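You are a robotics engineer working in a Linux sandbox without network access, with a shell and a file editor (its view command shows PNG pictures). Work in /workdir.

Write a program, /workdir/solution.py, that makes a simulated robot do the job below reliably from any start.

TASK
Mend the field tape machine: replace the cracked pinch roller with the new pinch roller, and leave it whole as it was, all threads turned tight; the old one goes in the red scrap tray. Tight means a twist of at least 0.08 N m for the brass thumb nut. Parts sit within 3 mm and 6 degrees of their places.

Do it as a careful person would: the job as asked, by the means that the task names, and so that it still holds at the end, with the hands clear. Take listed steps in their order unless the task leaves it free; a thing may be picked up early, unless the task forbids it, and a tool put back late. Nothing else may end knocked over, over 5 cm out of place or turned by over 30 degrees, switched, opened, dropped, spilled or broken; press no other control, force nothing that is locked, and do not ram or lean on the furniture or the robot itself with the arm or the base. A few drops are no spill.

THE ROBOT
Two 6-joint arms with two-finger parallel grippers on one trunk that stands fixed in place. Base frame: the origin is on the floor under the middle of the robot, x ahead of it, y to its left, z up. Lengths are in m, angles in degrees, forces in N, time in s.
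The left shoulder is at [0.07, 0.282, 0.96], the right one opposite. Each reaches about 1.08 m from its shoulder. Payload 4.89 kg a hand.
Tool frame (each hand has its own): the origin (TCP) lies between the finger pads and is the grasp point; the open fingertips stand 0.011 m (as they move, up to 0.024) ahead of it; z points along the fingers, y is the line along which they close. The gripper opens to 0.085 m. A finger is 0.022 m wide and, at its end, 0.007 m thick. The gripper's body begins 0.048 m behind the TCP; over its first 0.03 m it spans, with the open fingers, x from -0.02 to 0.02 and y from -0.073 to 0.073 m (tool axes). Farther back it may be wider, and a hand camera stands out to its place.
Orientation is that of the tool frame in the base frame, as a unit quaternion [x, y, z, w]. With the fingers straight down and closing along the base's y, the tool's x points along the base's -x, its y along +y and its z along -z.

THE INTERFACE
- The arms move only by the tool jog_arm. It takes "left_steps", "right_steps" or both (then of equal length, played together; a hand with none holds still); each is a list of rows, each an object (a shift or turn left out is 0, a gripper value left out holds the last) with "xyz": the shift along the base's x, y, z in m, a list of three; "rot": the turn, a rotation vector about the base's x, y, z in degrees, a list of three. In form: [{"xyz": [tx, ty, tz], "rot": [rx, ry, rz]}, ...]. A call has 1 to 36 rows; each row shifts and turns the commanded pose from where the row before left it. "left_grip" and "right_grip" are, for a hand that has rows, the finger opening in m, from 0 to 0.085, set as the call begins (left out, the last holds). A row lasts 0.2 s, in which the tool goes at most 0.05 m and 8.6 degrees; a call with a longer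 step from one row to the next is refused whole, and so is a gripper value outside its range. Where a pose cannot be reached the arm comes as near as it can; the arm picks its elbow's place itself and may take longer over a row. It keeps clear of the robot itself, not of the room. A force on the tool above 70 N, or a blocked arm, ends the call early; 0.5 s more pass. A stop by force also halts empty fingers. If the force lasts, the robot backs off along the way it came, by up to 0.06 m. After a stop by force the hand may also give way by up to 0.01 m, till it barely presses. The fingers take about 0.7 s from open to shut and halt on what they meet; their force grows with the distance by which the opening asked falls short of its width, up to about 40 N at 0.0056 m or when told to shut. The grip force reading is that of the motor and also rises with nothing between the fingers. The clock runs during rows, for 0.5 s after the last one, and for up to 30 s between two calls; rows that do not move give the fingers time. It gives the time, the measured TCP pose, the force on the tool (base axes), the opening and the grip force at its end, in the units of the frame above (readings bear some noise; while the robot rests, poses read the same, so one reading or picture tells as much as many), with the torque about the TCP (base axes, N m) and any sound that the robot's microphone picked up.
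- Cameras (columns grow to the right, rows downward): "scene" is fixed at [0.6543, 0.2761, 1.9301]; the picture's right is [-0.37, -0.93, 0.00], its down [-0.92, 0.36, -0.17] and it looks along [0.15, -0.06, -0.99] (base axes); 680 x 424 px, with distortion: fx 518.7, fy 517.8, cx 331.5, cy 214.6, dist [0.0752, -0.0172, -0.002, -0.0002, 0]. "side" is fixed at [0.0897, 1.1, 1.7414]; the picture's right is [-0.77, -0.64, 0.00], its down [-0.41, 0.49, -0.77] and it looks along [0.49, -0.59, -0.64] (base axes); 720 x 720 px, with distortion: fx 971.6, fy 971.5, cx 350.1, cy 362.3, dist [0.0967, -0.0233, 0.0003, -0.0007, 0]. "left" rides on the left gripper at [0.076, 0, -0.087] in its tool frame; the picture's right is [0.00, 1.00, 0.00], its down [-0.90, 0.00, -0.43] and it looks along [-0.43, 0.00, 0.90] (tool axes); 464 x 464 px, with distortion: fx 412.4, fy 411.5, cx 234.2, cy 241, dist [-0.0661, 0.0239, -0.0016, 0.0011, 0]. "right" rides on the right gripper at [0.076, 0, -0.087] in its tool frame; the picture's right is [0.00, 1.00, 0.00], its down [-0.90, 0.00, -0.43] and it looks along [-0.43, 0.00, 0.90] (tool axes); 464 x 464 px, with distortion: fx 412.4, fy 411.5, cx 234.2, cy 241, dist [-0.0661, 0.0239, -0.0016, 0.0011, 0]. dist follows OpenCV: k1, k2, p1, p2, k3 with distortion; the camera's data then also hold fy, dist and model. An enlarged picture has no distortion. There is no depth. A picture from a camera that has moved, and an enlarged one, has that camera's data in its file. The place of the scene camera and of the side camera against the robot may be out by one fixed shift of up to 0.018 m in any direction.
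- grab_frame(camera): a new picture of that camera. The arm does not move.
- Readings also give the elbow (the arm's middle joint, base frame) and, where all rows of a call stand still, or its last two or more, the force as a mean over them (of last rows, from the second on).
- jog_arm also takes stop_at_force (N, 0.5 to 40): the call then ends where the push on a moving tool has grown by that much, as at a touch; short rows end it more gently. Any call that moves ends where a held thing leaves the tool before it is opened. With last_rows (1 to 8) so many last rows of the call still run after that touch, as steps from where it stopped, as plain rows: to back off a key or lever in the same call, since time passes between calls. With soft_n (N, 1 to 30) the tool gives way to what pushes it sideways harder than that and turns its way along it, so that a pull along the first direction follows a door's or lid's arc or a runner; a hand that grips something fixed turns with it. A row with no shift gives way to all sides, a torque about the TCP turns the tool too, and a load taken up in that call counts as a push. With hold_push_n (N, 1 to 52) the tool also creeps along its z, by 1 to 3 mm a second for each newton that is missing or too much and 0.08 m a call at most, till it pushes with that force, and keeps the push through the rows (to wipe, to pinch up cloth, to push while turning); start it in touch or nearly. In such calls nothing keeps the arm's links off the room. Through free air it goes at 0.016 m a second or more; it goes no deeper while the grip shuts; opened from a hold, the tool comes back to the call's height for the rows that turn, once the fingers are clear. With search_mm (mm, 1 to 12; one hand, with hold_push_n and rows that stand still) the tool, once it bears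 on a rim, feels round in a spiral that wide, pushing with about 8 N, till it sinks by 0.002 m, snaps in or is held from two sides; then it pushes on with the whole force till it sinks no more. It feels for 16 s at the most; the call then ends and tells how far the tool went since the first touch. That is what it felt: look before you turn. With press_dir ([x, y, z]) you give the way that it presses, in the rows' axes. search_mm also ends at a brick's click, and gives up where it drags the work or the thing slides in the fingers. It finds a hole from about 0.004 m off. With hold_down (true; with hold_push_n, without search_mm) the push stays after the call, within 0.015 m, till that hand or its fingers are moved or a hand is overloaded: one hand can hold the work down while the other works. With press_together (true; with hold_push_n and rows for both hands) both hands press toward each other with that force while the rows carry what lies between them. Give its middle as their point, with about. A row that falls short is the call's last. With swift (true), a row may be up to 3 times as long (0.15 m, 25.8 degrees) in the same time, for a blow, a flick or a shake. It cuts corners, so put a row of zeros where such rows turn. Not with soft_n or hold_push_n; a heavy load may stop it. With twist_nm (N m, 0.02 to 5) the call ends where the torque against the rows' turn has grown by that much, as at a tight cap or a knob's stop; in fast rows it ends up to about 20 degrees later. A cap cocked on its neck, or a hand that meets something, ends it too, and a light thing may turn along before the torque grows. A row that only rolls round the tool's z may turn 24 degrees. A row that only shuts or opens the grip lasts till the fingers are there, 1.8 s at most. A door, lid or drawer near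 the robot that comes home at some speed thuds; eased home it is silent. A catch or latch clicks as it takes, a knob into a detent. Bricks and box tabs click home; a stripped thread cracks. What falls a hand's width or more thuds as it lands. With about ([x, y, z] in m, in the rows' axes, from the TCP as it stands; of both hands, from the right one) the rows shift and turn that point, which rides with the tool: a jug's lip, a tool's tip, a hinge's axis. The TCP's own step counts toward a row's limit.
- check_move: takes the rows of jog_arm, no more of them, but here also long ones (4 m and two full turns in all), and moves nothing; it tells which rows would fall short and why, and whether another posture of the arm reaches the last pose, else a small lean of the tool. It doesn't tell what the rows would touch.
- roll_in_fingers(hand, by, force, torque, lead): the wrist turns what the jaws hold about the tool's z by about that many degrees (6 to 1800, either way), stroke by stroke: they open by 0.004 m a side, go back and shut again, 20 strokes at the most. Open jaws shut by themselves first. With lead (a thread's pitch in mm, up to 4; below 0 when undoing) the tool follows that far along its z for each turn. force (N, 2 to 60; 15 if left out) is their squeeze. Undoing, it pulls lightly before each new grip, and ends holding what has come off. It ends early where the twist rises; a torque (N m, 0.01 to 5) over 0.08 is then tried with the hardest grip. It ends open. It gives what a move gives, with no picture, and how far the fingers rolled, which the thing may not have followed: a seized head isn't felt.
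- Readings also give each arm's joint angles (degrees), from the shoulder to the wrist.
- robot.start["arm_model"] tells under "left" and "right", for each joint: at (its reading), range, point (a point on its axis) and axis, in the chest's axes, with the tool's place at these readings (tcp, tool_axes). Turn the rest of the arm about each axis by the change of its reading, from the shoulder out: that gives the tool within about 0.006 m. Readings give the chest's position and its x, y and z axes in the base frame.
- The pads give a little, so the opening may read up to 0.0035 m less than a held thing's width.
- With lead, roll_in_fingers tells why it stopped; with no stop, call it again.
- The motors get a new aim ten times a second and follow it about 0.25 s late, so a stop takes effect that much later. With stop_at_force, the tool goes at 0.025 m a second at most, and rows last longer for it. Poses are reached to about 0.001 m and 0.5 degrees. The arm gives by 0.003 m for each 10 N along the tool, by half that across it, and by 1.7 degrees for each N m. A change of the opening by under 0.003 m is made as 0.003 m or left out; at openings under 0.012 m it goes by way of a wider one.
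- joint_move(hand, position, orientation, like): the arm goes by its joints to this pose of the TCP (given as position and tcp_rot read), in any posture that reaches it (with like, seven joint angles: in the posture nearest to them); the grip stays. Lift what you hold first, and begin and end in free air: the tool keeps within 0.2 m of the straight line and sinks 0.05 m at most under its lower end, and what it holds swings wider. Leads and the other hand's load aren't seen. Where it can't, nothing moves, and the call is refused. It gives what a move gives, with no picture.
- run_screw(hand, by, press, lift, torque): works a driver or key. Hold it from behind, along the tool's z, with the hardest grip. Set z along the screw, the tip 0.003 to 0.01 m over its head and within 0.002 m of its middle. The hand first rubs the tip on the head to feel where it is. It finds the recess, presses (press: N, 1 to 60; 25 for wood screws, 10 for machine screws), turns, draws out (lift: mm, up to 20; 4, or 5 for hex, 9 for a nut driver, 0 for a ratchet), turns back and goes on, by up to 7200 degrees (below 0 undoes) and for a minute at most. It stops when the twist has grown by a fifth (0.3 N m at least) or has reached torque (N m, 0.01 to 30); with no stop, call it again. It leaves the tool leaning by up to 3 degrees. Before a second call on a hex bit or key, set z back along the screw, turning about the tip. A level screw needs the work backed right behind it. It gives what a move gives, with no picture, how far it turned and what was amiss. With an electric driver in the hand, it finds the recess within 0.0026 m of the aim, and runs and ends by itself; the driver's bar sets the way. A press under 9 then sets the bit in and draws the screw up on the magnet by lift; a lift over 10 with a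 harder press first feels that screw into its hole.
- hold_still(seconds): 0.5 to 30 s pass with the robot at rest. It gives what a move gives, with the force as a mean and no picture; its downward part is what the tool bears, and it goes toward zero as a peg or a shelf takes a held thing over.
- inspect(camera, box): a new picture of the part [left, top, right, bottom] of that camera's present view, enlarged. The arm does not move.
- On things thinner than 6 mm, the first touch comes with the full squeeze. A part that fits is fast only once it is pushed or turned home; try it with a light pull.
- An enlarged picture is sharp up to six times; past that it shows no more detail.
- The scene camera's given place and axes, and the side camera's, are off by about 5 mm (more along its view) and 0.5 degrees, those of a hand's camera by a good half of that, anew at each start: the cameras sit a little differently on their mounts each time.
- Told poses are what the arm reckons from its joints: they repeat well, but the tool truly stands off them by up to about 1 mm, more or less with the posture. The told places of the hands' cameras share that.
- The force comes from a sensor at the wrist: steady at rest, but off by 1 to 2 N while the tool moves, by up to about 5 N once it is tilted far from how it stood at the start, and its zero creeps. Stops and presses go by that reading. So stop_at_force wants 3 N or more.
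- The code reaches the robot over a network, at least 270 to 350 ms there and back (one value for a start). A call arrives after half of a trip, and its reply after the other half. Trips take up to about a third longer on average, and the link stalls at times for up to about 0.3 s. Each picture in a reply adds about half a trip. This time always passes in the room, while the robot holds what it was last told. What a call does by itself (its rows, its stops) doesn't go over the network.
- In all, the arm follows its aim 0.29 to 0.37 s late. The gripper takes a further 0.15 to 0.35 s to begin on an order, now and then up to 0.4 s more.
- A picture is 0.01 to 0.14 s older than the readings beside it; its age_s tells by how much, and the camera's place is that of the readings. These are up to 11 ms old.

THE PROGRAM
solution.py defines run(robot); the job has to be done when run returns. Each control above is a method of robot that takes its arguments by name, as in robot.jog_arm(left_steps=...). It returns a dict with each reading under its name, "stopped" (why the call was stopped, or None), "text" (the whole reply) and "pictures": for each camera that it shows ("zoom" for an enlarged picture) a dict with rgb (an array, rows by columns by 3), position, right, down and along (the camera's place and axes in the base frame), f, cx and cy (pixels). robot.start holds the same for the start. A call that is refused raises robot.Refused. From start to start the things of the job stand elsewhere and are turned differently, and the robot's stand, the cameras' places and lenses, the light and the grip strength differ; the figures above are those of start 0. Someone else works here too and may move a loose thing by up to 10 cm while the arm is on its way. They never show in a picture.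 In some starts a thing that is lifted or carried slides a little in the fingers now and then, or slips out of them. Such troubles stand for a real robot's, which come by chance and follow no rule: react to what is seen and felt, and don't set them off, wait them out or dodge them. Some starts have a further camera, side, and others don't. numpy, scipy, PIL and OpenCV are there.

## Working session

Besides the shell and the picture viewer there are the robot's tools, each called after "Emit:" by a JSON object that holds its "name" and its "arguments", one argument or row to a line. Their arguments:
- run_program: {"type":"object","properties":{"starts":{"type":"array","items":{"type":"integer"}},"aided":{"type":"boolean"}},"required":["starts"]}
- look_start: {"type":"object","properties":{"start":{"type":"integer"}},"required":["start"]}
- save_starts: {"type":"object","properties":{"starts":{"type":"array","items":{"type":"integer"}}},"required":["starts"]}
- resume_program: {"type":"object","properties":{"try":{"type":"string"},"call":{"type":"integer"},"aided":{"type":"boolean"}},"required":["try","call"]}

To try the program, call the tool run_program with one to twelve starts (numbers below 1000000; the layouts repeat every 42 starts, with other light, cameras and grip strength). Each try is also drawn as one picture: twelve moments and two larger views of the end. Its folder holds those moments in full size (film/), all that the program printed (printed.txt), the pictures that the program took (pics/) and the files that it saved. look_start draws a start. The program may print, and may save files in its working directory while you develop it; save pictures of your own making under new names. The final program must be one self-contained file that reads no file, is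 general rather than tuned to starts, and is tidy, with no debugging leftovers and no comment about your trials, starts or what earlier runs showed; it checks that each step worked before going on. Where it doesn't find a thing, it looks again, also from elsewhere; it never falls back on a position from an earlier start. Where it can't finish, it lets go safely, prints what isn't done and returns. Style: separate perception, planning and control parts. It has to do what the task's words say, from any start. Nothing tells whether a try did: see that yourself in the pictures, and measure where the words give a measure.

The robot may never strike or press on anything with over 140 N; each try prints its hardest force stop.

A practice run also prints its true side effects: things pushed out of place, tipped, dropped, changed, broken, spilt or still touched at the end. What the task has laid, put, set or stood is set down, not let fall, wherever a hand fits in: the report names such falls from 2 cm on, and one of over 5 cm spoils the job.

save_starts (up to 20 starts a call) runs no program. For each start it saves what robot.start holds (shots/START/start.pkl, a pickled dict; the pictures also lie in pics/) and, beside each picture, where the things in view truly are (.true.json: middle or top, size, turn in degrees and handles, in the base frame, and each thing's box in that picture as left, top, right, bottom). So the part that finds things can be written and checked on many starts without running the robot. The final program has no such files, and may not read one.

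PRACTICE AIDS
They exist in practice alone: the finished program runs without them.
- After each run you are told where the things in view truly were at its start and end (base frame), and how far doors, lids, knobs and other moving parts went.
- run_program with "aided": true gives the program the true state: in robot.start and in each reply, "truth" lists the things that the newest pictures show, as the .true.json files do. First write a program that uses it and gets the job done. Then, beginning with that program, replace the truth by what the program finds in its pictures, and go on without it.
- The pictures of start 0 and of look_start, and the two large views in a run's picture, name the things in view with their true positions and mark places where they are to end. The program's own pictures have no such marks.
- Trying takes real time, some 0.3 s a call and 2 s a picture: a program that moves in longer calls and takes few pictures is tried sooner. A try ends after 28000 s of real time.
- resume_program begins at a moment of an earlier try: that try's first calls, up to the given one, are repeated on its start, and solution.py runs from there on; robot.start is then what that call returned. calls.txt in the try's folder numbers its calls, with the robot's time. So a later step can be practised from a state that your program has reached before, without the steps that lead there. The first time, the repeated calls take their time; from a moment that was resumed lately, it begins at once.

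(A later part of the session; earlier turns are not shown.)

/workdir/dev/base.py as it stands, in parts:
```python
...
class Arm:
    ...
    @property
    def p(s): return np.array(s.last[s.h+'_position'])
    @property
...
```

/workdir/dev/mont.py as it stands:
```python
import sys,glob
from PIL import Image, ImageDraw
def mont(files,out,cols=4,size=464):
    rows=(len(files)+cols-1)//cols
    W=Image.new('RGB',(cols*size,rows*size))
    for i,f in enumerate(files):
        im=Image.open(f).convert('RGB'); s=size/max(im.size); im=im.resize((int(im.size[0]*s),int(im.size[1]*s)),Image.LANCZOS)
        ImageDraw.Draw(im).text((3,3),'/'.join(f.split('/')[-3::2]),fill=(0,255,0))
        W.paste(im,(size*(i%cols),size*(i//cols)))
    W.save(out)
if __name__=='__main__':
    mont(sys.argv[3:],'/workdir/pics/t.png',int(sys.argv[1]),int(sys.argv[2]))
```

View /workdir/pics/t.png

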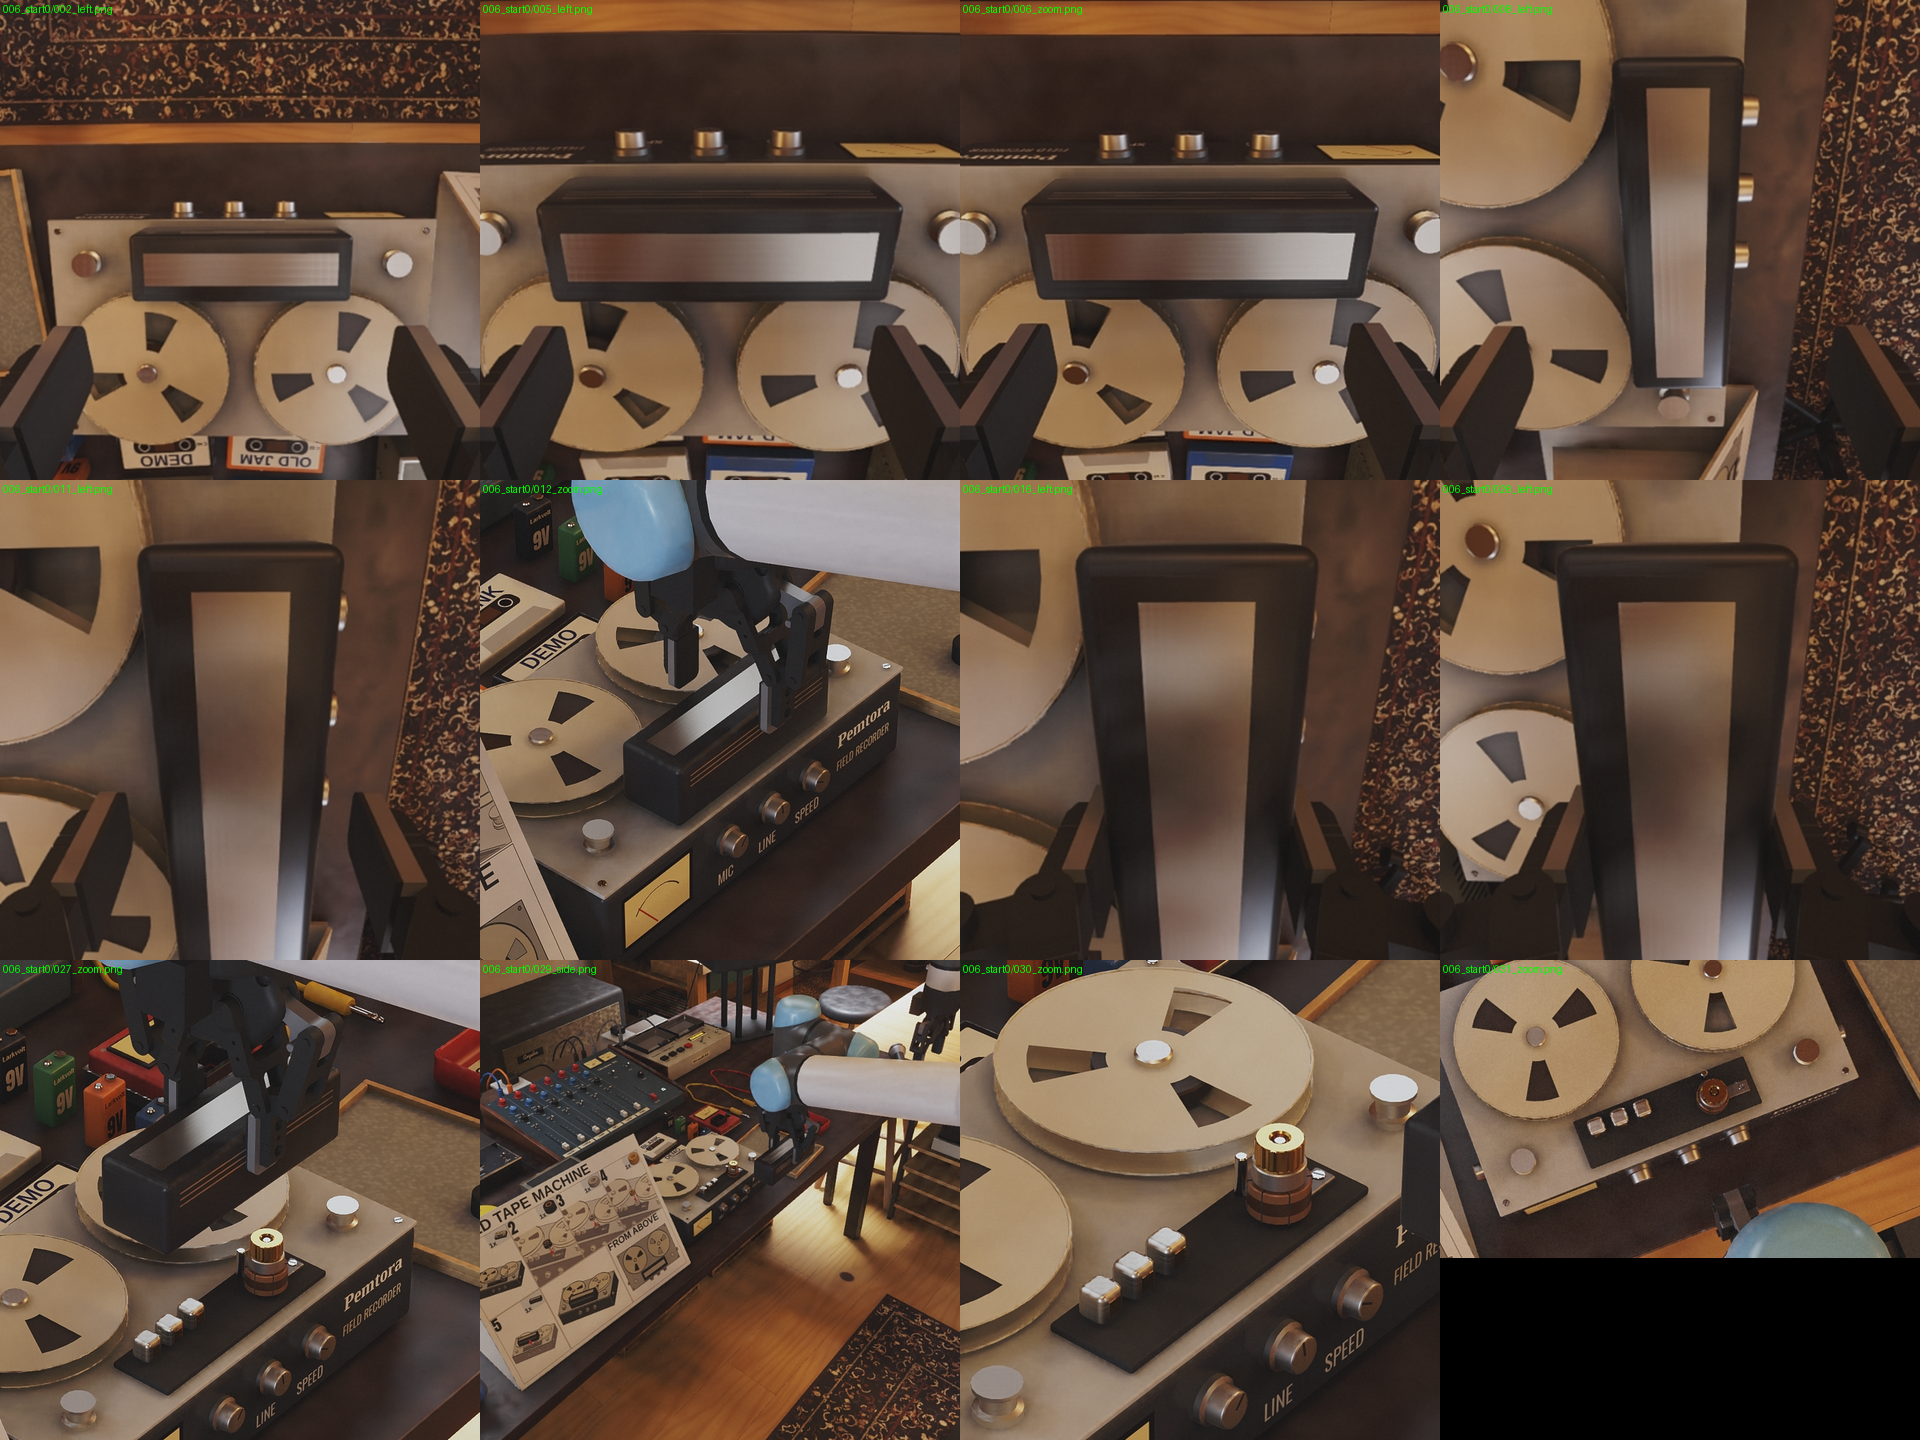

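```bash
cd /workdir; cat > dev/cam.py <<'EOF'
import numpy as np, cv2, json, pickle
from PIL import Image
def load(path):
    d=json.load(open(path.replace('.png','.json'))); d['rgb']=np.array(Image.open(path).convert('RGB')); return d
def project(c,P):
    P=np.asarray(P,float); Rm=np.array([c['right'],c['down'],c['along']],float)
    q=(P-np.array(c['position']))@Rm.T
    x=q[...,0]/q[...,2]; y=q[...,1]/q[...,2]
    if c.get('dist') is not None:
        k1,k2,p1,p2,k3=c['dist']; r2=x*x+y*y; g=1+k1*r2+k2*r2*r2+k3*r2**3
        x,y=x*g+2*p1*x*y+p2*(r2+2*x*x), y*g+p1*(r2+2*y*y)+2*p2*x*y
    return np.stack([c['f']*x+c['cx'],c.get('fy',c['f'])*y+c['cy']],-1)
def ray(c,uv):
    uv=np.asarray(uv,float).reshape(-1,1,2)
    K=np.array([[c['f'],0,c['cx']],[0,c.get('fy',c['f']),c['cy']],[0,0,1]])
    n=cv2.undistortPoints(uv,K,np.array(c.get('dist',[0]*5),float)).reshape(-1,2)
    Rm=np.array([c['right'],c['down'],c['along']],float)
    return np.c_[n,np.ones(len(n))]@Rm
def onplane(c,uv,z):
    d=ray(c,uv); p=np.array(c['position']); return p+d*((z-p[2])/d[:,2:3])
def ortho(c,x0,x1,y0,y1,z,res):
    xs=np.arange(x1,x0,-res); ys=np.arange(y1,y0,-res)
    X,Y=np.meshgrid(xs,ys,indexing='ij'); uv=project(c,np.stack([X,Y,np.full_like(X,z)],-1)).astype(np.float32)
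    return cv2.remap(c['rgb'],uv[...,0],uv[...,1],cv2.INTER_CUBIC)
def tri(cs,uvs):
    A=np.zeros((3,3));b=np.zeros(3)
    for c,uv in zip(cs,uvs):
        d=ray(c,uv)[0];d/=np.linalg.norm(d);M=np.eye(3)-np.outer(d,d);A+=M;b+=M@np.array(c['position'])
    return np.linalg.solve(A,b)
def grid(im,x1,y1,res,step,ox=0,oy=0):
    im=im.copy();H,W=im.shape[:2]
    for x in np.arange(np.ceil((x1-ox-H*res)/step)*step,x1-ox+1e-9,step):
        r=int(round((x1-ox-x)/res)); im[max(r-0,0):r+1,::3]=(0,255,0); cv2.putText(im,'%g'%round(x*1000),(2,r-2),0,0.4,(0,255,0))
    for y in np.arange(np.ceil((y1-oy-W*res)/step)*step,y1-oy+1e-9,step):
        r=int(round((y1-oy-y)/res)); im[::3,max(r,0):r+1]=(0,255,0); cv2.putText(im,'%g'%round(y*1000),(r+2,12),0,0.4,(0,255,0))
    return im
EOF
python3 - <<'EOF'
import sys; sys.path.insert(0,'dev')
from cam import *
ims=[]
for i in [0,2,10,16,22,25]:
    c=load(f'shots/{i}/pics/000_scene.png')
    t=[t for t in json.load(open(f'shots/{i}/pics/000_scene.true.json'))['things'] if t['name']=='head cover'][0]['centre']
    im=ortho(c,t[0]-.2,t[0]+.3,t[1]-.6,t[1]+.35,0.755,0.001)[:500,:950]
    ims.append(grid(im,t[0]+.3,t[1]+.35,0.001,0.05,t[0],t[1]))
Image.fromarray(np.vstack([np.hstack(ims[i:i+2]) for i in (0,2,4)])).save('pics/t.png')
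EOF
```

```text
(no output)
```

View /workdir/pics/t.png

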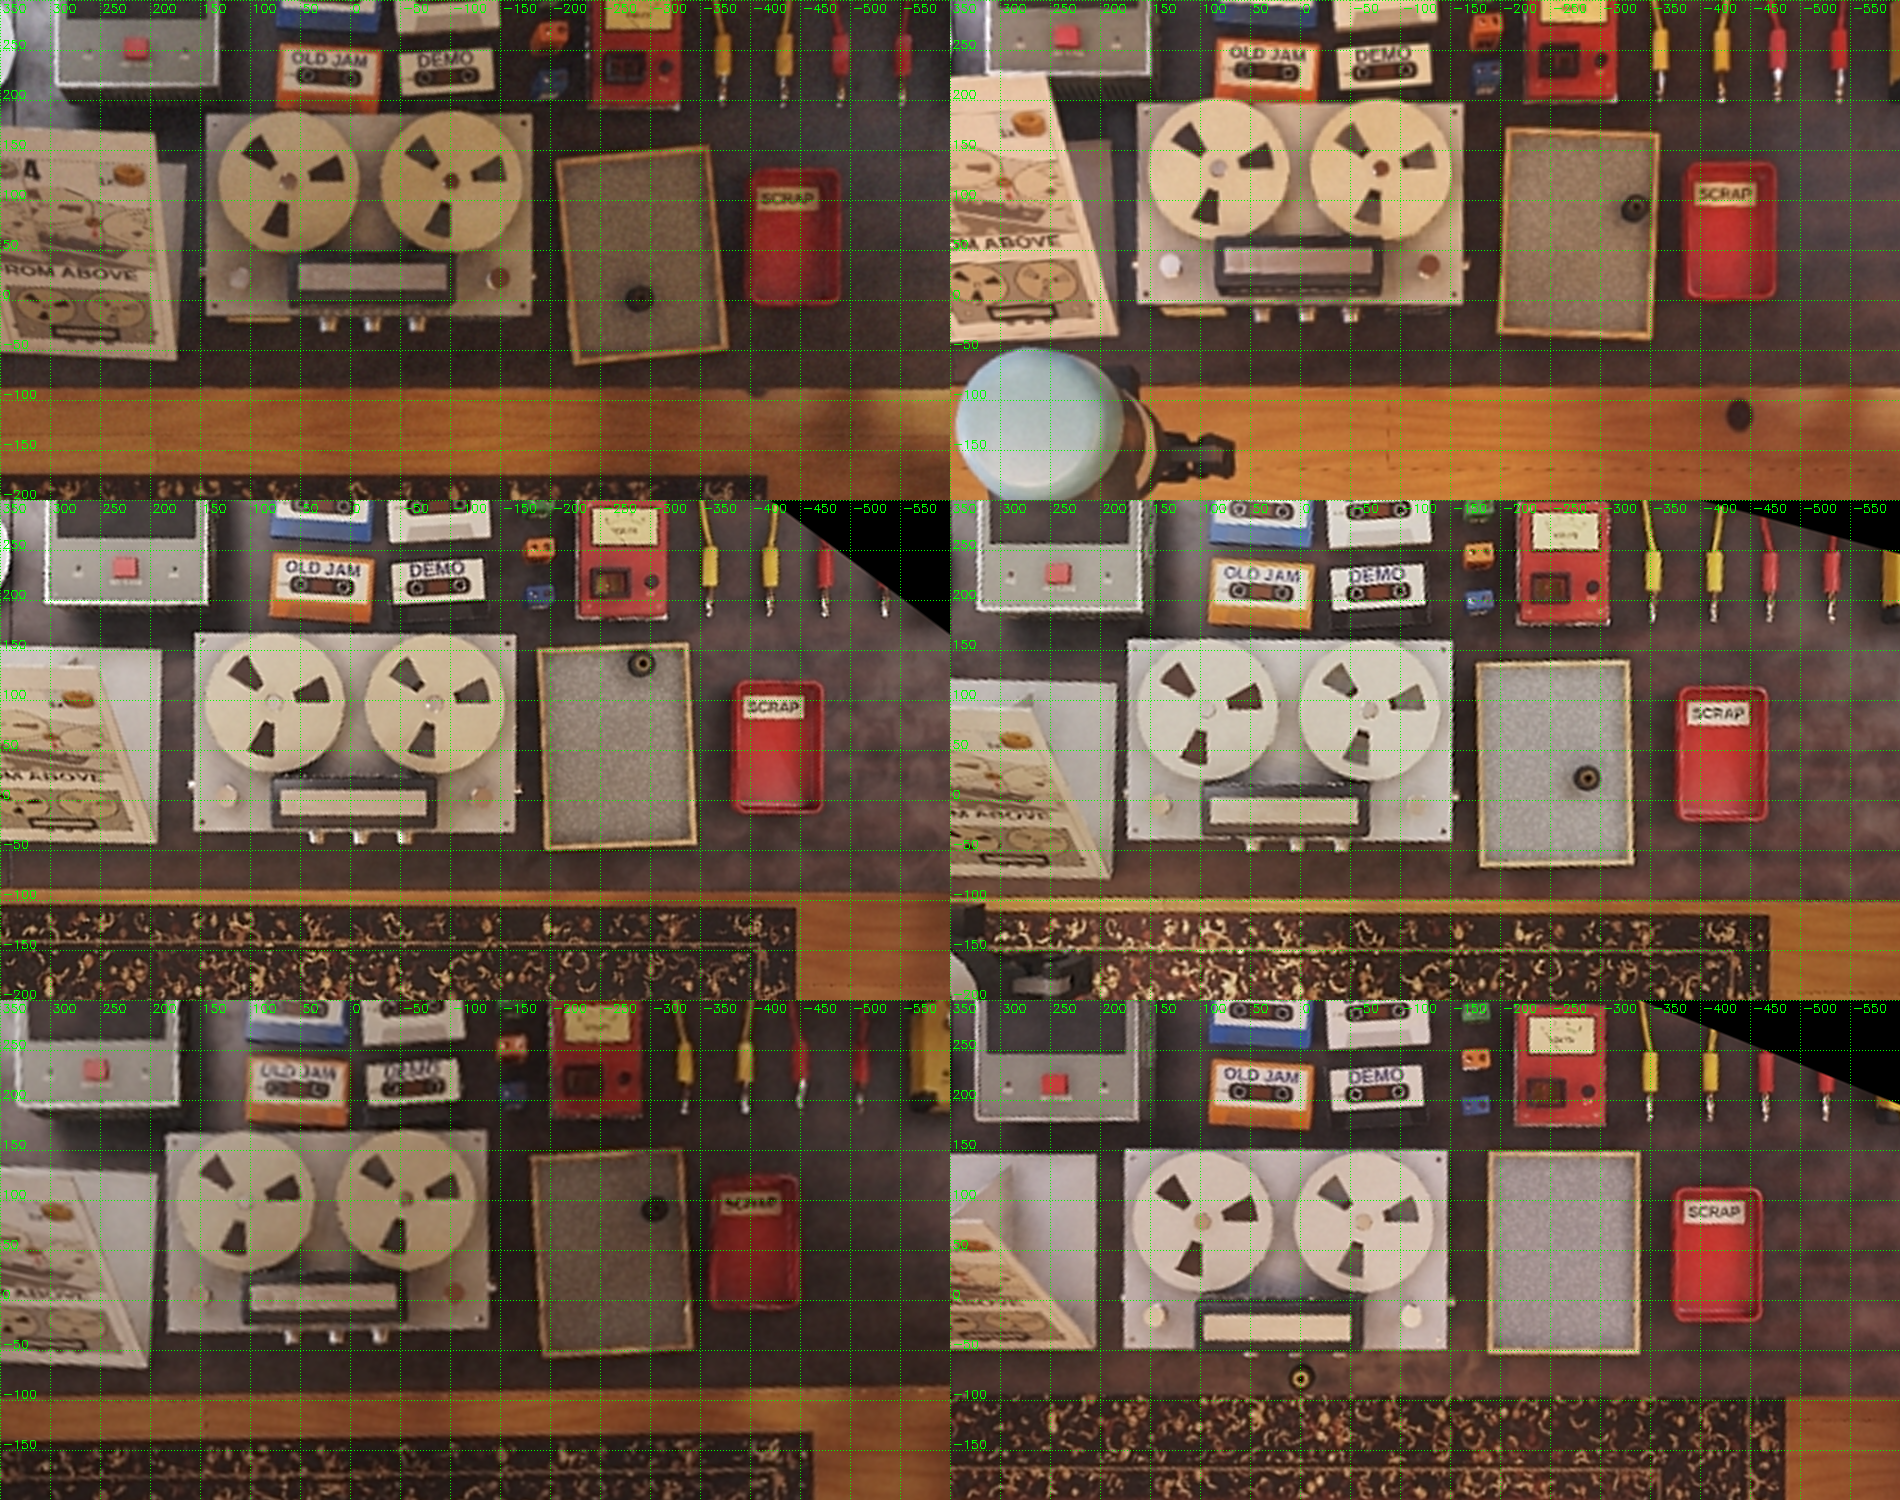

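```bash
cd /workdir; cat > dev/kin.py <<'EOF'
import numpy as np, pickle, json
from scipy.spatial.transform import Rotation as Rot
DOWN = Rot.from_quat([0,1,0,0])
class Kin:
    def __init__(s,start,hand):
        m=start['arm_model'][hand]; k=[0,1,3,4,5,6]
        s.q0=np.radians(m['at'])[k]; s.lim=np.radians(m['range'])[k]
        s.pt=np.array(m['point'])[k]+start['chest position']; s.ax=np.array(m['axis'])[k]; s.ax/=np.linalg.norm(s.ax,axis=1)[:,None]
        s.tcp=np.array(m['tcp'])+start['chest position']; s.R0=Rot.from_matrix(np.array(m['tool_axes']).T).as_matrix()
    def fk(s,q):
        R=np.eye(3);t=np.zeros(3);A=[];P=[]
        for i in range(6):
            a=R@s.ax[i];p=R@s.pt[i]+t;A.append(a);P.append(p)
            Q=Rot.from_rotvec(a*(q[i]-s.q0[i])).as_matrix();R=Q@R;t=Q@(t-p)+p
        x=R@s.tcp+t;A=np.array(A);P=np.array(P)
        return x,R@s.R0,np.vstack([np.cross(A,x-P).T,A.T])
    def ik(s,p,R):
        q=s.q0.copy();Rm=R.as_matrix()
        for it in range(60):
            x,Rc,J=s.fk(q);e=np.r_[p-x,Rot.from_matrix(Rm@Rc.T).as_rotvec()]
            if np.abs(e).max()<1e-4: return np.degrees(q)
            d=J.T@np.linalg.solve(J@J.T+1e-4*np.eye(6),e); q=np.clip(q+d*min(1,0.4/np.abs(d).max()),s.lim[:,0],s.lim[:,1])
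        return None
def ori(yaw,tilt): return Rot.from_euler('z',yaw,degrees=True)*Rot.from_euler('y',-tilt,degrees=True)*DOWN
EOF
python3 - <<'EOF'
import sys; sys.path.insert(0,'dev')
from kin import *
def mintilt(K,p,yaw=None,el=20):
    p=np.array(p); b=K.pt[0]
    y=np.degrees(np.arctan2(p[1]-b[1],p[0]-b[0])) if yaw is None else yaw
    for t in range(0,61,5):
        q=K.ik(p+[0,0,0.02],ori(y,t))
        if q is not None and q[2]>el: return t
    return -1
for i in range(42):
    s=pickle.load(open(f'shots/{i}/start.pkl','rb')); T=json.load(open(f'shots/{i}/pics/000_scene.true.json'))['things']
    L=Kin(s,'left');R=Kin(s,'right')
    c=np.array([t for t in T if t['name']=='head cover'][0]['centre']); r=np.array([t for t in T if t['name']=='new pinch roller'][0]['centre'])+[0,0,0.018]
    q=L.ik(c+[-.003,-.036,0.05],DOWN)
    sc=np.r_[c[0]+.03,c[1]-.41,0.785]; ho=np.r_[c[0]-.02,c[1]-.215,0.787];
    print(i,c[:2],np.round(r[:2]-c[:2],3),'elbow@spindle',None if q is None else round(q[2]),'roller L/R',mintilt(L,r),mintilt(R,r),'scrap',mintilt(L,sc),mintilt(R,sc),'trayFL',mintilt(L,ho),mintilt(R,ho),'cover in tray',mintilt(L,np.r_[c[0]+.035,c[1]-.225,.805],0),'reel',mintilt(L,np.r_[c[0]+.095,c[1]+.075,.89],0))
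EOF
```

```text
0 [0.811 0.205] [-0.005 -0.268] elbow@spindle 62 roller L/R 0 0 scrap 25 0 trayFL 0 0 cover in tray 0 reel 0
1 [0.761 0.205] [ 0.002 -0.315] elbow@spindle 73 roller L/R 0 0 scrap 15 0 trayFL 0 0 cover in tray 0 reel 0
2 [0.861 0.255] [ 0.077 -0.324] elbow@spindle 52 roller L/R 25 10 scrap 30 0 trayFL 0 0 cover in tray 5 reel 5
3 [0.811 0.255] [ 0.046 -0.301] elbow@spindle 65 roller L/R 5 0 scrap 15 0 trayFL 0 0 cover in tray 0 reel 0
4 [0.711 0.205] [ 0.118 -0.293] elbow@spindle 83 roller L/R 5 0 scrap 5 0 trayFL 0 0 cover in tray 0 reel 0
5 [0.811 0.155] [ 0.024 -0.225] elbow@spindle 57 roller L/R 5 0 scrap 35 0 trayFL 0 0 cover in tray 10 reel 0
6 [0.761 0.205] [ 0.027 -0.321] elbow@spindle 73 roller L/R 0 0 scrap 15 0 trayFL 0 0 cover in tray 0 reel 0
7 [0.761 0.205] [-0.02  -0.254] elbow@spindle 73 roller L/R 0 0 scrap 15 0 trayFL 0 0 cover in tray 0 reel 0
8 [0.811 0.205] [ 0.033 -0.208] elbow@spindle 61 roller L/R 0 0 scrap 25 0 trayFL 0 0 cover in tray 0 reel 0
9 [0.761 0.305] [-0.004 -0.232] elbow@spindle 79 roller L/R 0 0 scrap 0 0 trayFL 0 0 cover in tray 0 reel 0
10 [0.811 0.305] [ 0.135 -0.281] elbow@spindle 68 roller L/R 15 25 scrap 10 0 trayFL 0 0 cover in tray 0 reel 0
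11 [0.761 0.255] [ 0.117 -0.234] elbow@spindle 77 roller L/R 5 5 scrap 5 0 trayFL 0 0 cover in tray 0 reel 0
12 [0.861 0.255] [ 0.083 -0.208] elbow@spindle 52 roller L/R 15 25 scrap 30 0 trayFL 0 0 cover in tray 5 reel 5
13 [0.861 0.155] [ 0.066 -0.263] elbow@spindle 41 roller L/R 30 5 scrap -1 0 trayFL 5 0 cover in tray 20 reel 10
14 [0.861 0.305] [ 0.12  -0.267] elbow@spindle 55 roller L/R 25 35 scrap 20 0 trayFL 0 10 cover in tray 0 reel 5
15 [0.761 0.255] [ 0.009 -0.288] elbow@spindle 77 roller L/R 0 0 scrap 5 0 trayFL 0 0 cover in tray 0 reel 0
16 [0.761 0.205] [ 0.03  -0.285] elbow@spindle 73 roller L/R 0 0 scrap 15 0 trayFL 0 0 cover in tray 0 reel 0
17 [0.761 0.255] [ 0.124 -0.241] elbow@spindle 77 roller L/R 5 10 scrap 5 0 trayFL 0 0 cover in tray 0 reel 0
18 [0.811 0.255] [-0.01  -0.265] elbow@spindle 65 roller L/R 0 0 scrap 15 0 trayFL 0 0 cover in tray 0 reel 0
19 [0.861 0.305] [ 0.131 -0.288] elbow@spindle 55 roller L/R 30 35 scrap 20 0 trayFL 0 10 cover in tray 0 reel 5
20 [0.711 0.205] [ 0.06  -0.232] elbow@spindle 83 roller L/R 0 0 scrap 5 0 trayFL 0 0 cover in tray 0 reel 0
21 [0.861 0.105] [ 0.012 -0.323] elbow@spindle 33 roller L/R 35 0 scrap -1 0 trayFL 10 0 cover in tray 30 reel 10
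22 [0.861 0.155] [ 0.088 -0.317] elbow@spindle 41 roller L/R 55 5 scrap -1 0 trayFL 5 0 cover in tray 20 reel 10
23 [0.811 0.155] [-0.003 -0.309] elbow@spindle 57 roller L/R 10 0 scrap 35 0 trayFL 0 0 cover in tray 10 reel 0
24 [0.761 0.155] [ 0.118 -0.227] elbow@spindle 69 roller L/R 15 0 scrap 25 0 trayFL 0 0 cover in tray 0 reel 0
25 [0.861 0.205] [-0.071 -0.006] elbow@spindle 47 roller L/R 0 15 scrap 40 0 trayFL 0 0 cover in tray 10 reel 5
26 [0.811 0.305] [ 0.062 -0.324] elbow@spindle 68 roller L/R 5 0 scrap 10 0 trayFL 0 0 cover in tray 0 reel 0
27 [0.711 0.155] [ 0.118 -0.311] elbow@spindle 79 roller L/R 15 0 scrap 15 0 trayFL 0 0 cover in tray 0 reel 0
28 [0.811 0.205] [-0.024 -0.225] elbow@spindle 62 roller L/R 0 0 scrap 25 0 trayFL 0 0 cover in tray 0 reel 0
29 [0.811 0.155] [ 0.122 -0.228] elbow@spindle 57 roller L/R 25 10 scrap 35 0 trayFL 0 0 cover in tray 10 reel 0
30 [0.811 0.205] [ 0.125 -0.221] elbow@spindle 61 roller L/R 20 15 scrap 25 0 trayFL 0 0 cover in tray 0 reel 0
31 [0.761 0.155] [ 0.046 -0.23 ] elbow@spindle 69 roller L/R 0 0 scrap 25 0 trayFL 0 0 cover in tray 0 reel 0
32 [0.761 0.255] [ 0.126 -0.308] elbow@spindle 77 roller L/R 15 0 scrap 5 0 trayFL 0 0 cover in tray 0 reel 0
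33 [0.811 0.205] [ 0.105 -0.253] elbow@spindle 62 roller L/R 20 10 scrap 25 0 trayFL 0 0 cover in tray 0 reel 0
34 [0.861 0.255] [ 0.11  -0.276] elbow@spindle 52 roller L/R 30 25 scrap 30 0 trayFL 0 0 cover in tray 5 reel 5
35 [0.861 0.255] [ 0.121 -0.236] elbow@spindle 52 roller L/R 25 30 scrap 30 0 trayFL 0 0 cover in tray 5 reel 5
36 [0.761 0.105] [ 0.128 -0.31 ] elbow@spindle 63 roller L/R 40 0 scrap 35 0 trayFL 0 0 cover in tray 5 reel 0
37 [0.761 0.305] [ 0.043 -0.313] elbow@spindle 79 roller L/R 0 0 scrap 0 0 trayFL 0 0 cover in tray 0 reel 0
38 [0.761 0.305] [ 0.031 -0.208] elbow@spindle 79 roller L/R 0 0 scrap 0 0 trayFL 0 0 cover in tray 0 reel 0
39 [0.811 0.205] [ 0.059 -0.219] elbow@spindle 62 roller L/R 5 0 scrap 25 0 trayFL 0 0 cover in tray 0 reel 0
40 [0.811 0.155] [ 0.05  -0.275] elbow@spindle 57 roller L/R 15 0 scrap 35 0 trayFL 0 0 cover in tray 10 reel 0
41 [0.811 0.255] [ 0.018 -0.312] elbow@spindle 65 roller L/R 0 0 scrap 15 0 trayFL 0 0 cover in tray 0 reel 0
```

```bash
cd /workdir; cat > dev/base.py <<'EOF'
import numpy as np, pickle, time, cv2
from scipy.spatial.transform import Rotation as Rot
DOWN = Rot.from_quat([0,1,0,0])
def ori(yaw,tilt=0): return Rot.from_euler('z',yaw,degrees=True)*Rot.from_euler('y',-tilt,degrees=True)*DOWN
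def project(c,P):
    P=np.asarray(P,float); Rm=np.array([c['right'],c['down'],c['along']],float)
    q=(P-np.array(c['position']))@Rm.T
    x=q[...,0]/q[...,2]; y=q[...,1]/q[...,2]
    if c.get('dist') is not None:
        k1,k2,p1,p2,k3=c['dist']; r2=x*x+y*y; g=1+k1*r2+k2*r2*r2+k3*r2**3
        x,y=x*g+2*p1*x*y+p2*(r2+2*x*x), y*g+p1*(r2+2*y*y)+2*p2*x*y
    return np.stack([c['f']*x+c['cx'],c.get('fy',c['f'])*y+c['cy']],-1)
class Arm:
    def __init__(s, robot, hand):
        s.r=robot; s.h=hand; s.last=robot.start; s.sync()
    def sync(s): s.cp=s.p; s.cR=s.R
    @property
    def p(s): return np.array(s.last[s.h+'_position'])
    @property
    def R(s): return Rot.from_quat(s.last[s.h+'_tcp_rot'])
    @property
    def F(s): return np.array(s.last[s.h+'_contact_force'])
    def show(s,tag=''):
        l=s.last;h=s.h
        print(tag,'t',l['t'],'p',l[h+'_position'],'err',np.round((s.p-s.cp)*1000,1),np.round((s.R*s.cR.inv()).as_rotvec(degrees=True),2),'F',l[h+'_contact_force'],'M',l[h+'_moment'],'op',l[h+'_opening'],'gf',l[h+'_gripper_force'],'stop',l['stopped'])
        for ln in l['text'].split('\n'):
            if not ln.startswith(('t:','left_','right_','chest','left joints','right joints')): print('     >>',ln)
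    def jog(s,rows,grip=None,**kw):
        a={s.h+'_steps':rows}
        if grip is not None: a[s.h+'_grip']=grip
        s.last=s.r.jog_arm(**a,**kw)
        for r in rows:
            s.cp=s.cp+r.get('xyz',[0,0,0]); s.cR=Rot.from_rotvec(r.get('rot',[0,0,0]),degrees=True)*s.cR
        return s.last
    def goto(s,p,R=None,grip=None,step=0.04,wait=0,**kw):
        d=np.array(p)-s.cp
        rv=np.zeros(3) if R is None else (R*s.cR.inv()).as_rotvec(degrees=True)
        n=int(max(1,np.ceil(np.linalg.norm(d)/step),np.ceil(np.linalg.norm(rv)/8)))
        rows=[{'xyz':(d/n).tolist(),'rot':(rv/n).tolist()}]*n+[{'xyz':[0,0,0]}]*wait
        return s.jog(rows,grip,**kw)
    def grip(s,g):
        return s.jog([{'xyz':[0,0,0]}],g)
    def hold(s,t=0.5):
        s.last=s.r.hold_still(seconds=t); return s.last
    def look(s,P=None,half=0.03):
        r=s.r.grab_frame(camera=s.h); c=r['pictures'][s.h]
        if P is None: return r
        uv=project(c,P); h=half*c['f']/np.linalg.norm(np.array(P)-c['position'])
        b=np.clip(np.r_[uv-h,uv+h],0,464).astype(int).tolist()
        return s.r.inspect(camera=s.h,box=b)
def side(robot,P,half=0.04):
    c=robot.start['pictures']['side'] if 'side' in robot.start.get('pictures',{}) else robot.grab_frame(camera='side')['pictures']['side']
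    uv=project(c,P); h=half*c['f']/np.linalg.norm(np.array(P)-c['position'])
    return robot.inspect(camera='side',box=np.r_[uv-h,uv+h].astype(int).tolist())
def truth(rep,name):
    for th in rep['truth']:
        if th['name']==name: return th
def parts(rep):
    for t in rep['truth']:
        if any(k in t['name'] for k in ('pinch','collar','nut','cover')): print('   ',t['name'],t['centre'],t['yaw'],t['tilt'])
EOF
cat > dev/e3.py <<'EOF'
def run(robot):
    L=Arm(robot,'left')
    L.goto([0.811,0.205,0.95], ori(90),grip=0.065); L.show()
    for i in range(3): L.hold(); L.show('hold')
    for d in (0.0002,0.0002,0.0005,-0.0003,-0.0003,-0.0003):
        L.jog([{'xyz':[d,d,d]},{},{}]); L.show('small %g'%d)
    for d in (0.2,0.2,-0.4):
        L.jog([{'rot':[d,d,d]},{},{}]); L.show('small rot %g'%d)
    L.goto([0.811,0.205,0.878], ori(90),step=0.02,wait=2); L.show()
    L.grip(0.0); L.show()
    L.goto([0.811,0.205,0.895],step=0.002); L.show()
    L.goto([0.811,0.205,0.93],step=0.02); L.show()
    L.goto([0.85,-0.02,0.93],ori(6)); L.show()
    L.goto([0.85,-0.02,0.82],wait=2); L.show()
    L.goto([0.85,-0.02,0.80],step=0.002,stop_at_force=4); L.show('touch')
    L.hold(); L.show('hold'); L.sync()
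    L.grip(0.065); L.show('open')
    L.goto([0.85,-0.02,0.95],wait=2); L.show()
    parts(L.look())
    S=np.array([0.808,0.169,0.869])
    L.goto([0.808,0.169,0.97],ori(0),wait=3); L.show(); L.look(S,0.05)
    L.goto([0.808,0.169,0.91],ori(0),grip=0.04,wait=3); L.show(); L.look(S,0.025)
    L.goto([0.808,0.169,0.91],ori(90),wait=3); L.show(); L.look(S,0.025)
    L.goto([0.808,0.169,0.91],ori(-90),wait=3); L.show(); L.look(S,0.025)
    L.goto([0.808,0.169,0.91],ori(0),wait=3); L.show()
    L.goto([0.84,0.169,0.93],ori(0,-25),wait=3); L.show(); L.look(S,0.025)
    L.goto([0.808,0.169,0.91],ori(0),wait=3); L.show()
    L.goto([0.808,0.169,0.885],step=0.01,wait=3); L.show(); L.look(S,0.025)
    L.grip(0.0); L.show('grip'); L.hold(); L.show(); parts(L.look(S,0.025))
    side(robot,S)
EOF
cat dev/base.py dev/e3.py > solution.py
```

```text
(no output)
```

Emit:
{"name": "run_program", "arguments": {
  "starts": [0],
  "aided": true
}}

```text
start 0: the program ran to its end; ended at 79 s after 49 calls; force stops 0; side effects: field roller worn is still touched; picture: runs/007_start0/film.png
truly, at the start (base frame, m): new pinch roller middle [0.806, -0.063, 0.768], turned -49.0 degrees; head cover middle [0.811, 0.205, 0.853], turned -90.0 degrees; red scrap tray top [0.865, -0.21, 0.759], turned -90.0 degrees
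truly, at the end (base frame, m): new pinch roller middle [0.806, -0.063, 0.768], turned -49.0 degrees; roller collar middle [0.808, 0.169, 0.855], turned -90.0 degrees; brass thumb nut middle [0.808, 0.169, 0.864], turned -90.0 degrees; head cover middle [0.848, -0.016, 0.787], turned -172.0 degrees; cracked pinch roller middle [0.808, 0.17, 0.844], turned -90.0 degrees; red scrap tray top [0.865, -0.21, 0.759], turned -90.0 degrees; field tape machine middle [0.869, 0.205, 0.811], turned -90.0 degrees; cassette middle [1.02, 0.125, 0.761], turned -86.0 degrees; cassette middle [1.02, 0.24, 0.761], turned -94.0 degrees; spare roller tray middle [0.849, -0.066, 0.761], turned -84.0 degrees; block battery middle [1.01, 0.028, 0.779], turned -85.0 degrees; block battery middle [1.055, 0.028, 0.779], turned -86.0 degrees; cassette middle [1.1, 0.125, 0.761], turned -86.0 degrees; cassette middle [1.1, 0.24, 0.761], turned -93.0 degrees; tape eraser erase button middle [1.028, 0.42, 0.83], slid to -0.0 (shut 0.0, open 0.004); block battery middle [1.1, 0.028, 0.779], turned -87.0 degrees
truly, parts that move: tape eraser erase button slides from 0 (shut) to 4 (open) mm: -0 at the start, -0 to -0 on the way, -0 at the end; battery tester test button slides from 0 (shut) to 4 (open) mm: -0 at the start, -0 to -0 on the way, -0 at the end
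 1.68] F [-0.1, -0.1, 0.1] M [0.02, 0.07, 0.0] op 0.0469 gf 40.2 stop None
open t 40.0 p [0.8478, -0.0147, 0.8159] err [ 0.5 -0.3  0.1] [-0.2  -0.47 -0.  ] F [0.1, -0.4, -0.1] M [0.07, 0.03, -0.01] op 0.0651 gf 0.1 stop None
 t 41.9 p [0.8487, -0.0184, 0.9271] err [ -1.3   1.6 -22.9] [-0.2  -0.47 -0.  ] F [0.2, 0.2, -0.7] M [-0.04, 0.04, 0.0] op 0.0651 gf 0.0 stop None
     >> left hand out of reach, approached as far as the arm can: row 4 (row 4: joint 3 at its end (1 is at the shoulder); short by 0.023 m and 0.0 degrees)
    new pinch roller [0.806, -0.063, 0.768] -49.0 0
    head cover [0.848, -0.016, 0.787] -172.0 8
 t 45.1 p [0.8067, 0.1709, 0.9466] err [ -1.3   1.9 -23.4] [-0.34 -0.57  0.46] F [0.1, -0.1, -0.6] M [0.01, -0.01, -0.01] op 0.0651 gf 0.1 stop None
 t 48.2 p [0.806, 0.1705, 0.8863] err [ -2.    1.5 -23.7] [-0.34 -0.57  0.46] F [0.5, -0.3, -0.2] M [0.03, 0.07, -0.01] op 0.04 gf 0.1 stop None
 t 53.2 p [0.8063, 0.1705, 0.8868] err [ -1.7   1.5 -23.2] [ 0.65 -0.49  0.16] F [0.1, 0.2, 0.0] M [-0.04, 0.02, 0.01] op 0.04 gf 0.0 stop None
 t 60.4 p [0.8068, 0.1706, 0.8867] err [ -1.2   1.6 -23.3] [-0.41  0.24 -0.  ] F [0.4, -0.1, -0.5] M [0.02, 0.07, -0.01] op 0.04 gf 0.1 stop None
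 t 65.3 p [0.8068, 0.1706, 0.8868] err [ -1.2   1.6 -23.2] [-0.23 -0.46 -0.  ] F [0.0, -0.1, -0.5] M [0.01, 0.0, 0.0] op 0.04 gf 0.1 stop None
 t 67.3 p [0.8326, 0.1713, 0.9035] err [ -7.4   2.3 -26.5] [-0.45 -4.02  0.1 ] F [-0.5, -0.8, 0.0] M [0.12, -0.04, -0.03] op 0.04 gf 0.2 stop None
     >> left hand out of reach, approached as far as the arm can: row 4 (row 4: joint 3 at its end (1 is at the shoulder); short by 0.007 m and 3.0 degrees)
 t 70.8 p [0.8006, 0.1716, 0.8836] err [ -7.4   2.6 -26.4] [-0.69 -3.78  0.  ] F [0.6, 0.2, 0.3] M [-0.04, 0.1, -0.01] op 0.04 gf 0.2 stop None
 t 73.0 p [0.8007, 0.1716, 0.8591] err [ -7.3   2.6 -25.9] [-0.69 -3.78  0.  ] F [0.3, 0.2, -0.4] M [-0.04, 0.05, 0.0] op 0.04 gf 0.0 stop None
grip t 75.5 p [0.8004, 0.1702, 0.8601] err [ -7.6   1.2 -24.9] [-0.92 -3.9  -0.11] F [0.5, -3.5, 2.2] M [-0.13, 0.08, -0.04] op 0.0249 gf 40.3 stop None
 t 76.9 p [0.8004, 0.1702, 0.8601] err [ -7.6   1.2 -24.9] [-0.92 -3.9  -0.11] F [0.6, -3.5, 2.0] M [-0.11, 0.09, -0.04] op 0.0249 gf 39.5 stop None
    new pinch roller [0.806, -0.063, 0.768] -49.0 0
    roller collar [0.808, 0.169, 0.855] -90.0 0
    brass thumb nut [0.808, 0.169, 0.864] -90.0 0
    head cover [0.848, -0.016, 0.787] -172.0 8
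    cracked pinch roller [0.808, 0.17, 0.844] -90.0 0
```

```bash
cd /workdir; d=$(ls -d runs/* | tail -1); cat $d/printed.txt; tail -3 $d/calls.txt; python3 dev/mont.py 4 480 $(ls $d/pics/*.png | grep -v /000)
```

```text
 t 3.2 p [0.8116, 0.2048, 0.9507] err [ 0.6 -0.2  0.7] [0.   0.32 0.  ] F [-0.1, -0.2, -0.1] M [0.01, -0.01, 0.0] op 0.0651 gf 0.0 stop None
hold t 4.6 p [0.8115, 0.205, 0.95] err [0.5 0.  0. ] [ 0.    0.16 -0.16] F [0.1, -0.1, -0.1] M [0.01, 0.02, -0.01] op 0.0651 gf 0.1 stop None
hold t 5.9 p [0.8115, 0.205, 0.9499] err [ 0.5  0.  -0.1] [ 0.    0.16 -0.16] F [0.2, -0.3, -0.2] M [0.03, 0.03, -0.01] op 0.0651 gf 0.1 stop None
hold t 7.3 p [0.8115, 0.205, 0.9499] err [ 0.5  0.  -0.1] [ 0.    0.16 -0.16] F [0.2, -0.3, 0.0] M [0.04, 0.03, -0.01] op 0.0651 gf 0.1 stop None
small 0.0002 t 8.8 p [0.8113, 0.205, 0.9509] err [ 0.1 -0.2  0.7] [ 0.    0.16 -0.16] F [0.0, -0.6, -0.2] M [0.08, 0.0, -0.01] op 0.0651 gf 0.1 stop None
small 0.0002 t 10.4 p [0.8119, 0.2057, 0.951] err [0.5 0.3 0.6] [ 0.    0.16 -0.16] F [0.2, -0.4, -0.3] M [0.04, 0.05, -0.02] op 0.0651 gf 0.0 stop None
small 0.0005 t 11.9 p [0.8119, 0.2057, 0.951] err [ 0.  -0.2  0.1] [ 0.    0.16 -0.16] F [-0.1, -0.6, -0.1] M [0.07, -0.01, -0.01] op 0.0651 gf 0.1 stop None
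small -0.0003 t 13.5 p [0.8119, 0.2057, 0.951] err [0.3 0.1 0.4] [ 0.    0.16 -0.16] F [0.0, -0.5, -0.1] M [0.06, 0.01, -0.01] op 0.0651 gf 0.1 stop None
small -0.0003 t 15.1 p [0.8119, 0.2057, 0.951] err [0.6 0.4 0.7] [ 0.    0.16 -0.16] F [0.0, -0.7, -0.2] M [0.09, 0.01, -0.02] op 0.0651 gf 0.1 stop None
small -0.0003 t 16.6 p [0.8115, 0.205, 0.9503] err [0.5 0.  0.3] [ 0.    0.16 -0.16] F [0.1, -0.2, -0.3] M [0.01, 0.03, 0.0] op 0.0651 gf 0.0 stop None
small rot 0.2 t 18.2 p [0.8115, 0.205, 0.9503] err [0.5 0.  0.3] [-0.2  -0.04  0.21] F [0.1, -0.1, -0.5] M [0.0, 0.02, -0.01] op 0.0651 gf 0.1 stop None
small rot 0.2 t 19.7 p [0.8116, 0.2049, 0.9502] err [ 0.6 -0.1  0.2] [ 0.17  0.17 -0.08] F [0.2, -0.1, -0.4] M [-0.01, 0.03, 0.0] op 0.0651 gf 0.1 stop None
small rot -0.4 t 21.3 p [0.8115, 0.205, 0.9504] err [0.5 0.  0.4] [-0.    0.16 -0.08] F [0.2, -0.3, -0.2] M [0.03, 0.03, 0.01] op 0.0651 gf 0.1 stop None
 t 23.5 p [0.8114, 0.205, 0.8785] err [0.4 0.  0.5] [-0.    0.16 -0.08] F [0.0, -0.3, 0.0] M [0.02, 0.0, 0.0] op 0.0651 gf 0.0 stop None
 t 25.9 p [0.8109, 0.205, 0.8788] err [-0.1  0.   0.8] [-0.    0.32 -0.08] F [0.1, -0.2, -0.1] M [0.03, 0.02, -0.01] op 0.0469 gf 39.5 stop None
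 t 28.6 p [0.8115, 0.2052, 0.8952] err [0.5 0.2 0.2] [ 0.   -0.   -0.16] F [0.3, -0.1, -1.0] M [0.03, 0.03, -0.01] op 0.0469 gf 39.8 stop None
     >> heard: pop
 t 30.0 p [0.8116, 0.2052, 0.93] err [0.6 0.2 0. ] [ 0.08  0.08 -0.16] F [0.2, -0.2, -1.1] M [0.04, 0.02, -0.01] op 0.0469 gf 39.9 stop None
 t 33.2 p [0.8477, -0.015, 0.9302] err [-2.3  5.   0.2] [ 0.02 -0.34  2.14] F [0.2, -0.4, -0.3] M [0.05, 0.04, -0.01] op 0.0469 gf 39.6 stop None
     >> left hand out of reach, approached as far as the arm can: row 11 (row 11: joint 3 at its end (1 is at the shoulder); short by 0.006 m and 2.0 degrees)
 t 35.2 p [0.8475, -0.0147, 0.8195] err [-2.5  5.3 -0.5] [ 0.02 -0.34  1.68] F [0.3, -0.1, -0.8] M [0.0, 0.05, 0.01] op 0.0469 gf 39.5 stop None
touch t 37.0 p [0.8473, -0.0144, 0.8158] err [-2.7  5.6 15.8] [0.11 0.01 1.68] F [0.3, -0.5, 0.7] M [0.04, 0.06, 0.0] op 0.0469 gf 38.9 stop stopped in row 5 (left hand): the force on the tool changed by as much as was asked; the commanded pose now lies on the row's line, as far along as the tool got
     >> stopped in row 5 (left hand): the force on the tool changed by as much as was asked; the commanded pose now lies on the row's line, as far along as the tool got
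hold t 38.4 p [0.8473, -0.0144, 0.8158] err [-2.7  5.6 15.8] [0.11 0.01 1.68] F [-0.1, -0.1, 0.1] M [0.02, 0.07, 0.0] op 0.0469 gf 40.2 stop None
open t 40.0 p [0.8478, -0.0147, 0.8159] err [ 0.5 -0.3  0.1] [-0.2  -0.47 -0.  ] F [0.1, -0.4, -0.1] M [0.07, 0.03, -0.01] op 0.0651 gf 0.1 stop None
 t 41.9 p [0.8487, -0.0184, 0.9271] err [ -1.3   1.6 -22.9] [-0.2  -0.47 -0.  ] F [0.2, 0.2, -0.7] M [-0.04, 0.04, 0.0] op 0.0651 gf 0.0 stop None
     >> left hand out of reach, approached as far as the arm can: row 4 (row 4: joint 3 at its end (1 is at the shoulder); short by 0.023 m and 0.0 degrees)
    new pinch roller [0.806, -0.063, 0.768] -49.0 0
    head cover [0.848, -0.016, 0.787] -172.0 8
 t 45.1 p [0.8067, 0.1709, 0.9466] err [ -1.3   1.9 -23.4] [-0.34 -0.57  0.46] F [0.1, -0.1, -0.6] M [0.01, -0.01, -0.01] op 0.0651 gf 0.1 stop None
 t 48.2 p [0.806, 0.1705, 0.8863] err [ -2.    1.5 -23.7] [-0.34 -0.57  0.46] F [0.5, -0.3, -0.2] M [0.03, 0.07, -0.01] op 0.04 gf 0.1 stop None
 t 53.2 p [0.8063, 0.1705, 0.8868] err [ -1.7   1.5 -23.2] [ 0.65 -0.49  0.16] F [0.1, 0.2, 0.0] M [-0.04, 0.02, 0.01] op 0.04 gf 0.0 stop None
 t 60.4 p [0.8068, 0.1706, 0.8867] err [ -1.2   1.6 -23.3] [-0.41  0.24 -0.  ] F [0.4, -0.1, -0.5] M [0.02, 0.07, -0.01] op 0.04 gf 0.1 stop None
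 t 65.3 p [0.8068, 0.1706, 0.8868] err [ -1.2   1.6 -23.2] [-0.23 -0.46 -0.  ] F [0.0, -0.1, -0.5] M [0.01, 0.0, 0.0] op 0.04 gf 0.1 stop None
 t 67.3 p [0.8326, 0.1713, 0.9035] err [ -7.4   2.3 -26.5] [-0.45 -4.02  0.1 ] F [-0.5, -0.8, 0.0] M [0.12, -0.04, -0.03] op 0.04 gf 0.2 stop None
     >> left hand out of reach, approached as far as the arm can: row 4 (row 4: joint 3 at its end (1 is at the shoulder); short by 0.007 m and 3.0 degrees)
 t 70.8 p [0.8006, 0.1716, 0.8836] err [ -7.4   2.6 -26.4] [-0.69 -3.78  0.  ] F [0.6, 0.2, 0.3] M [-0.04, 0.1, -0.01] op 0.04 gf 0.2 stop None
 t 73.0 p [0.8007, 0.1716, 0.8591] err [ -7.3   2.6 -25.9] [-0.69 -3.78  0.  ] F [0.3, 0.2, -0.4] M [-0.04, 0.05, 0.0] op 0.04 gf 0.0 stop None
grip t 75.5 p [0.8004, 0.1702, 0.8601] err [ -7.6   1.2 -24.9] [-0.92 -3.9  -0.11] F [0.5, -3.5, 2.2] M [-0.13, 0.08, -0.04] op 0.0249 gf 40.3 stop None
 t 76.9 p [0.8004, 0.1702, 0.8601] err [ -7.6   1.2 -24.9] [-0.92 -3.9  -0.11] F [0.6, -3.5, 2.0] M [-0.11, 0.09, -0.04] op 0.0249 gf 39.5 stop None
    new pinch roller [0.806, -0.063, 0.768] -49.0 0
    roller collar [0.808, 0.169, 0.855] -90.0 0
    brass thumb nut [0.808, 0.169, 0.864] -90.0 0
    head cover [0.848, -0.016, 0.787] -172.0 8
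    cracked pinch roller [0.808, 0.17, 0.844] -90.0 0
47 77.3 s grab_frame
48 77.8 s inspect
49 78.3 s inspect
```

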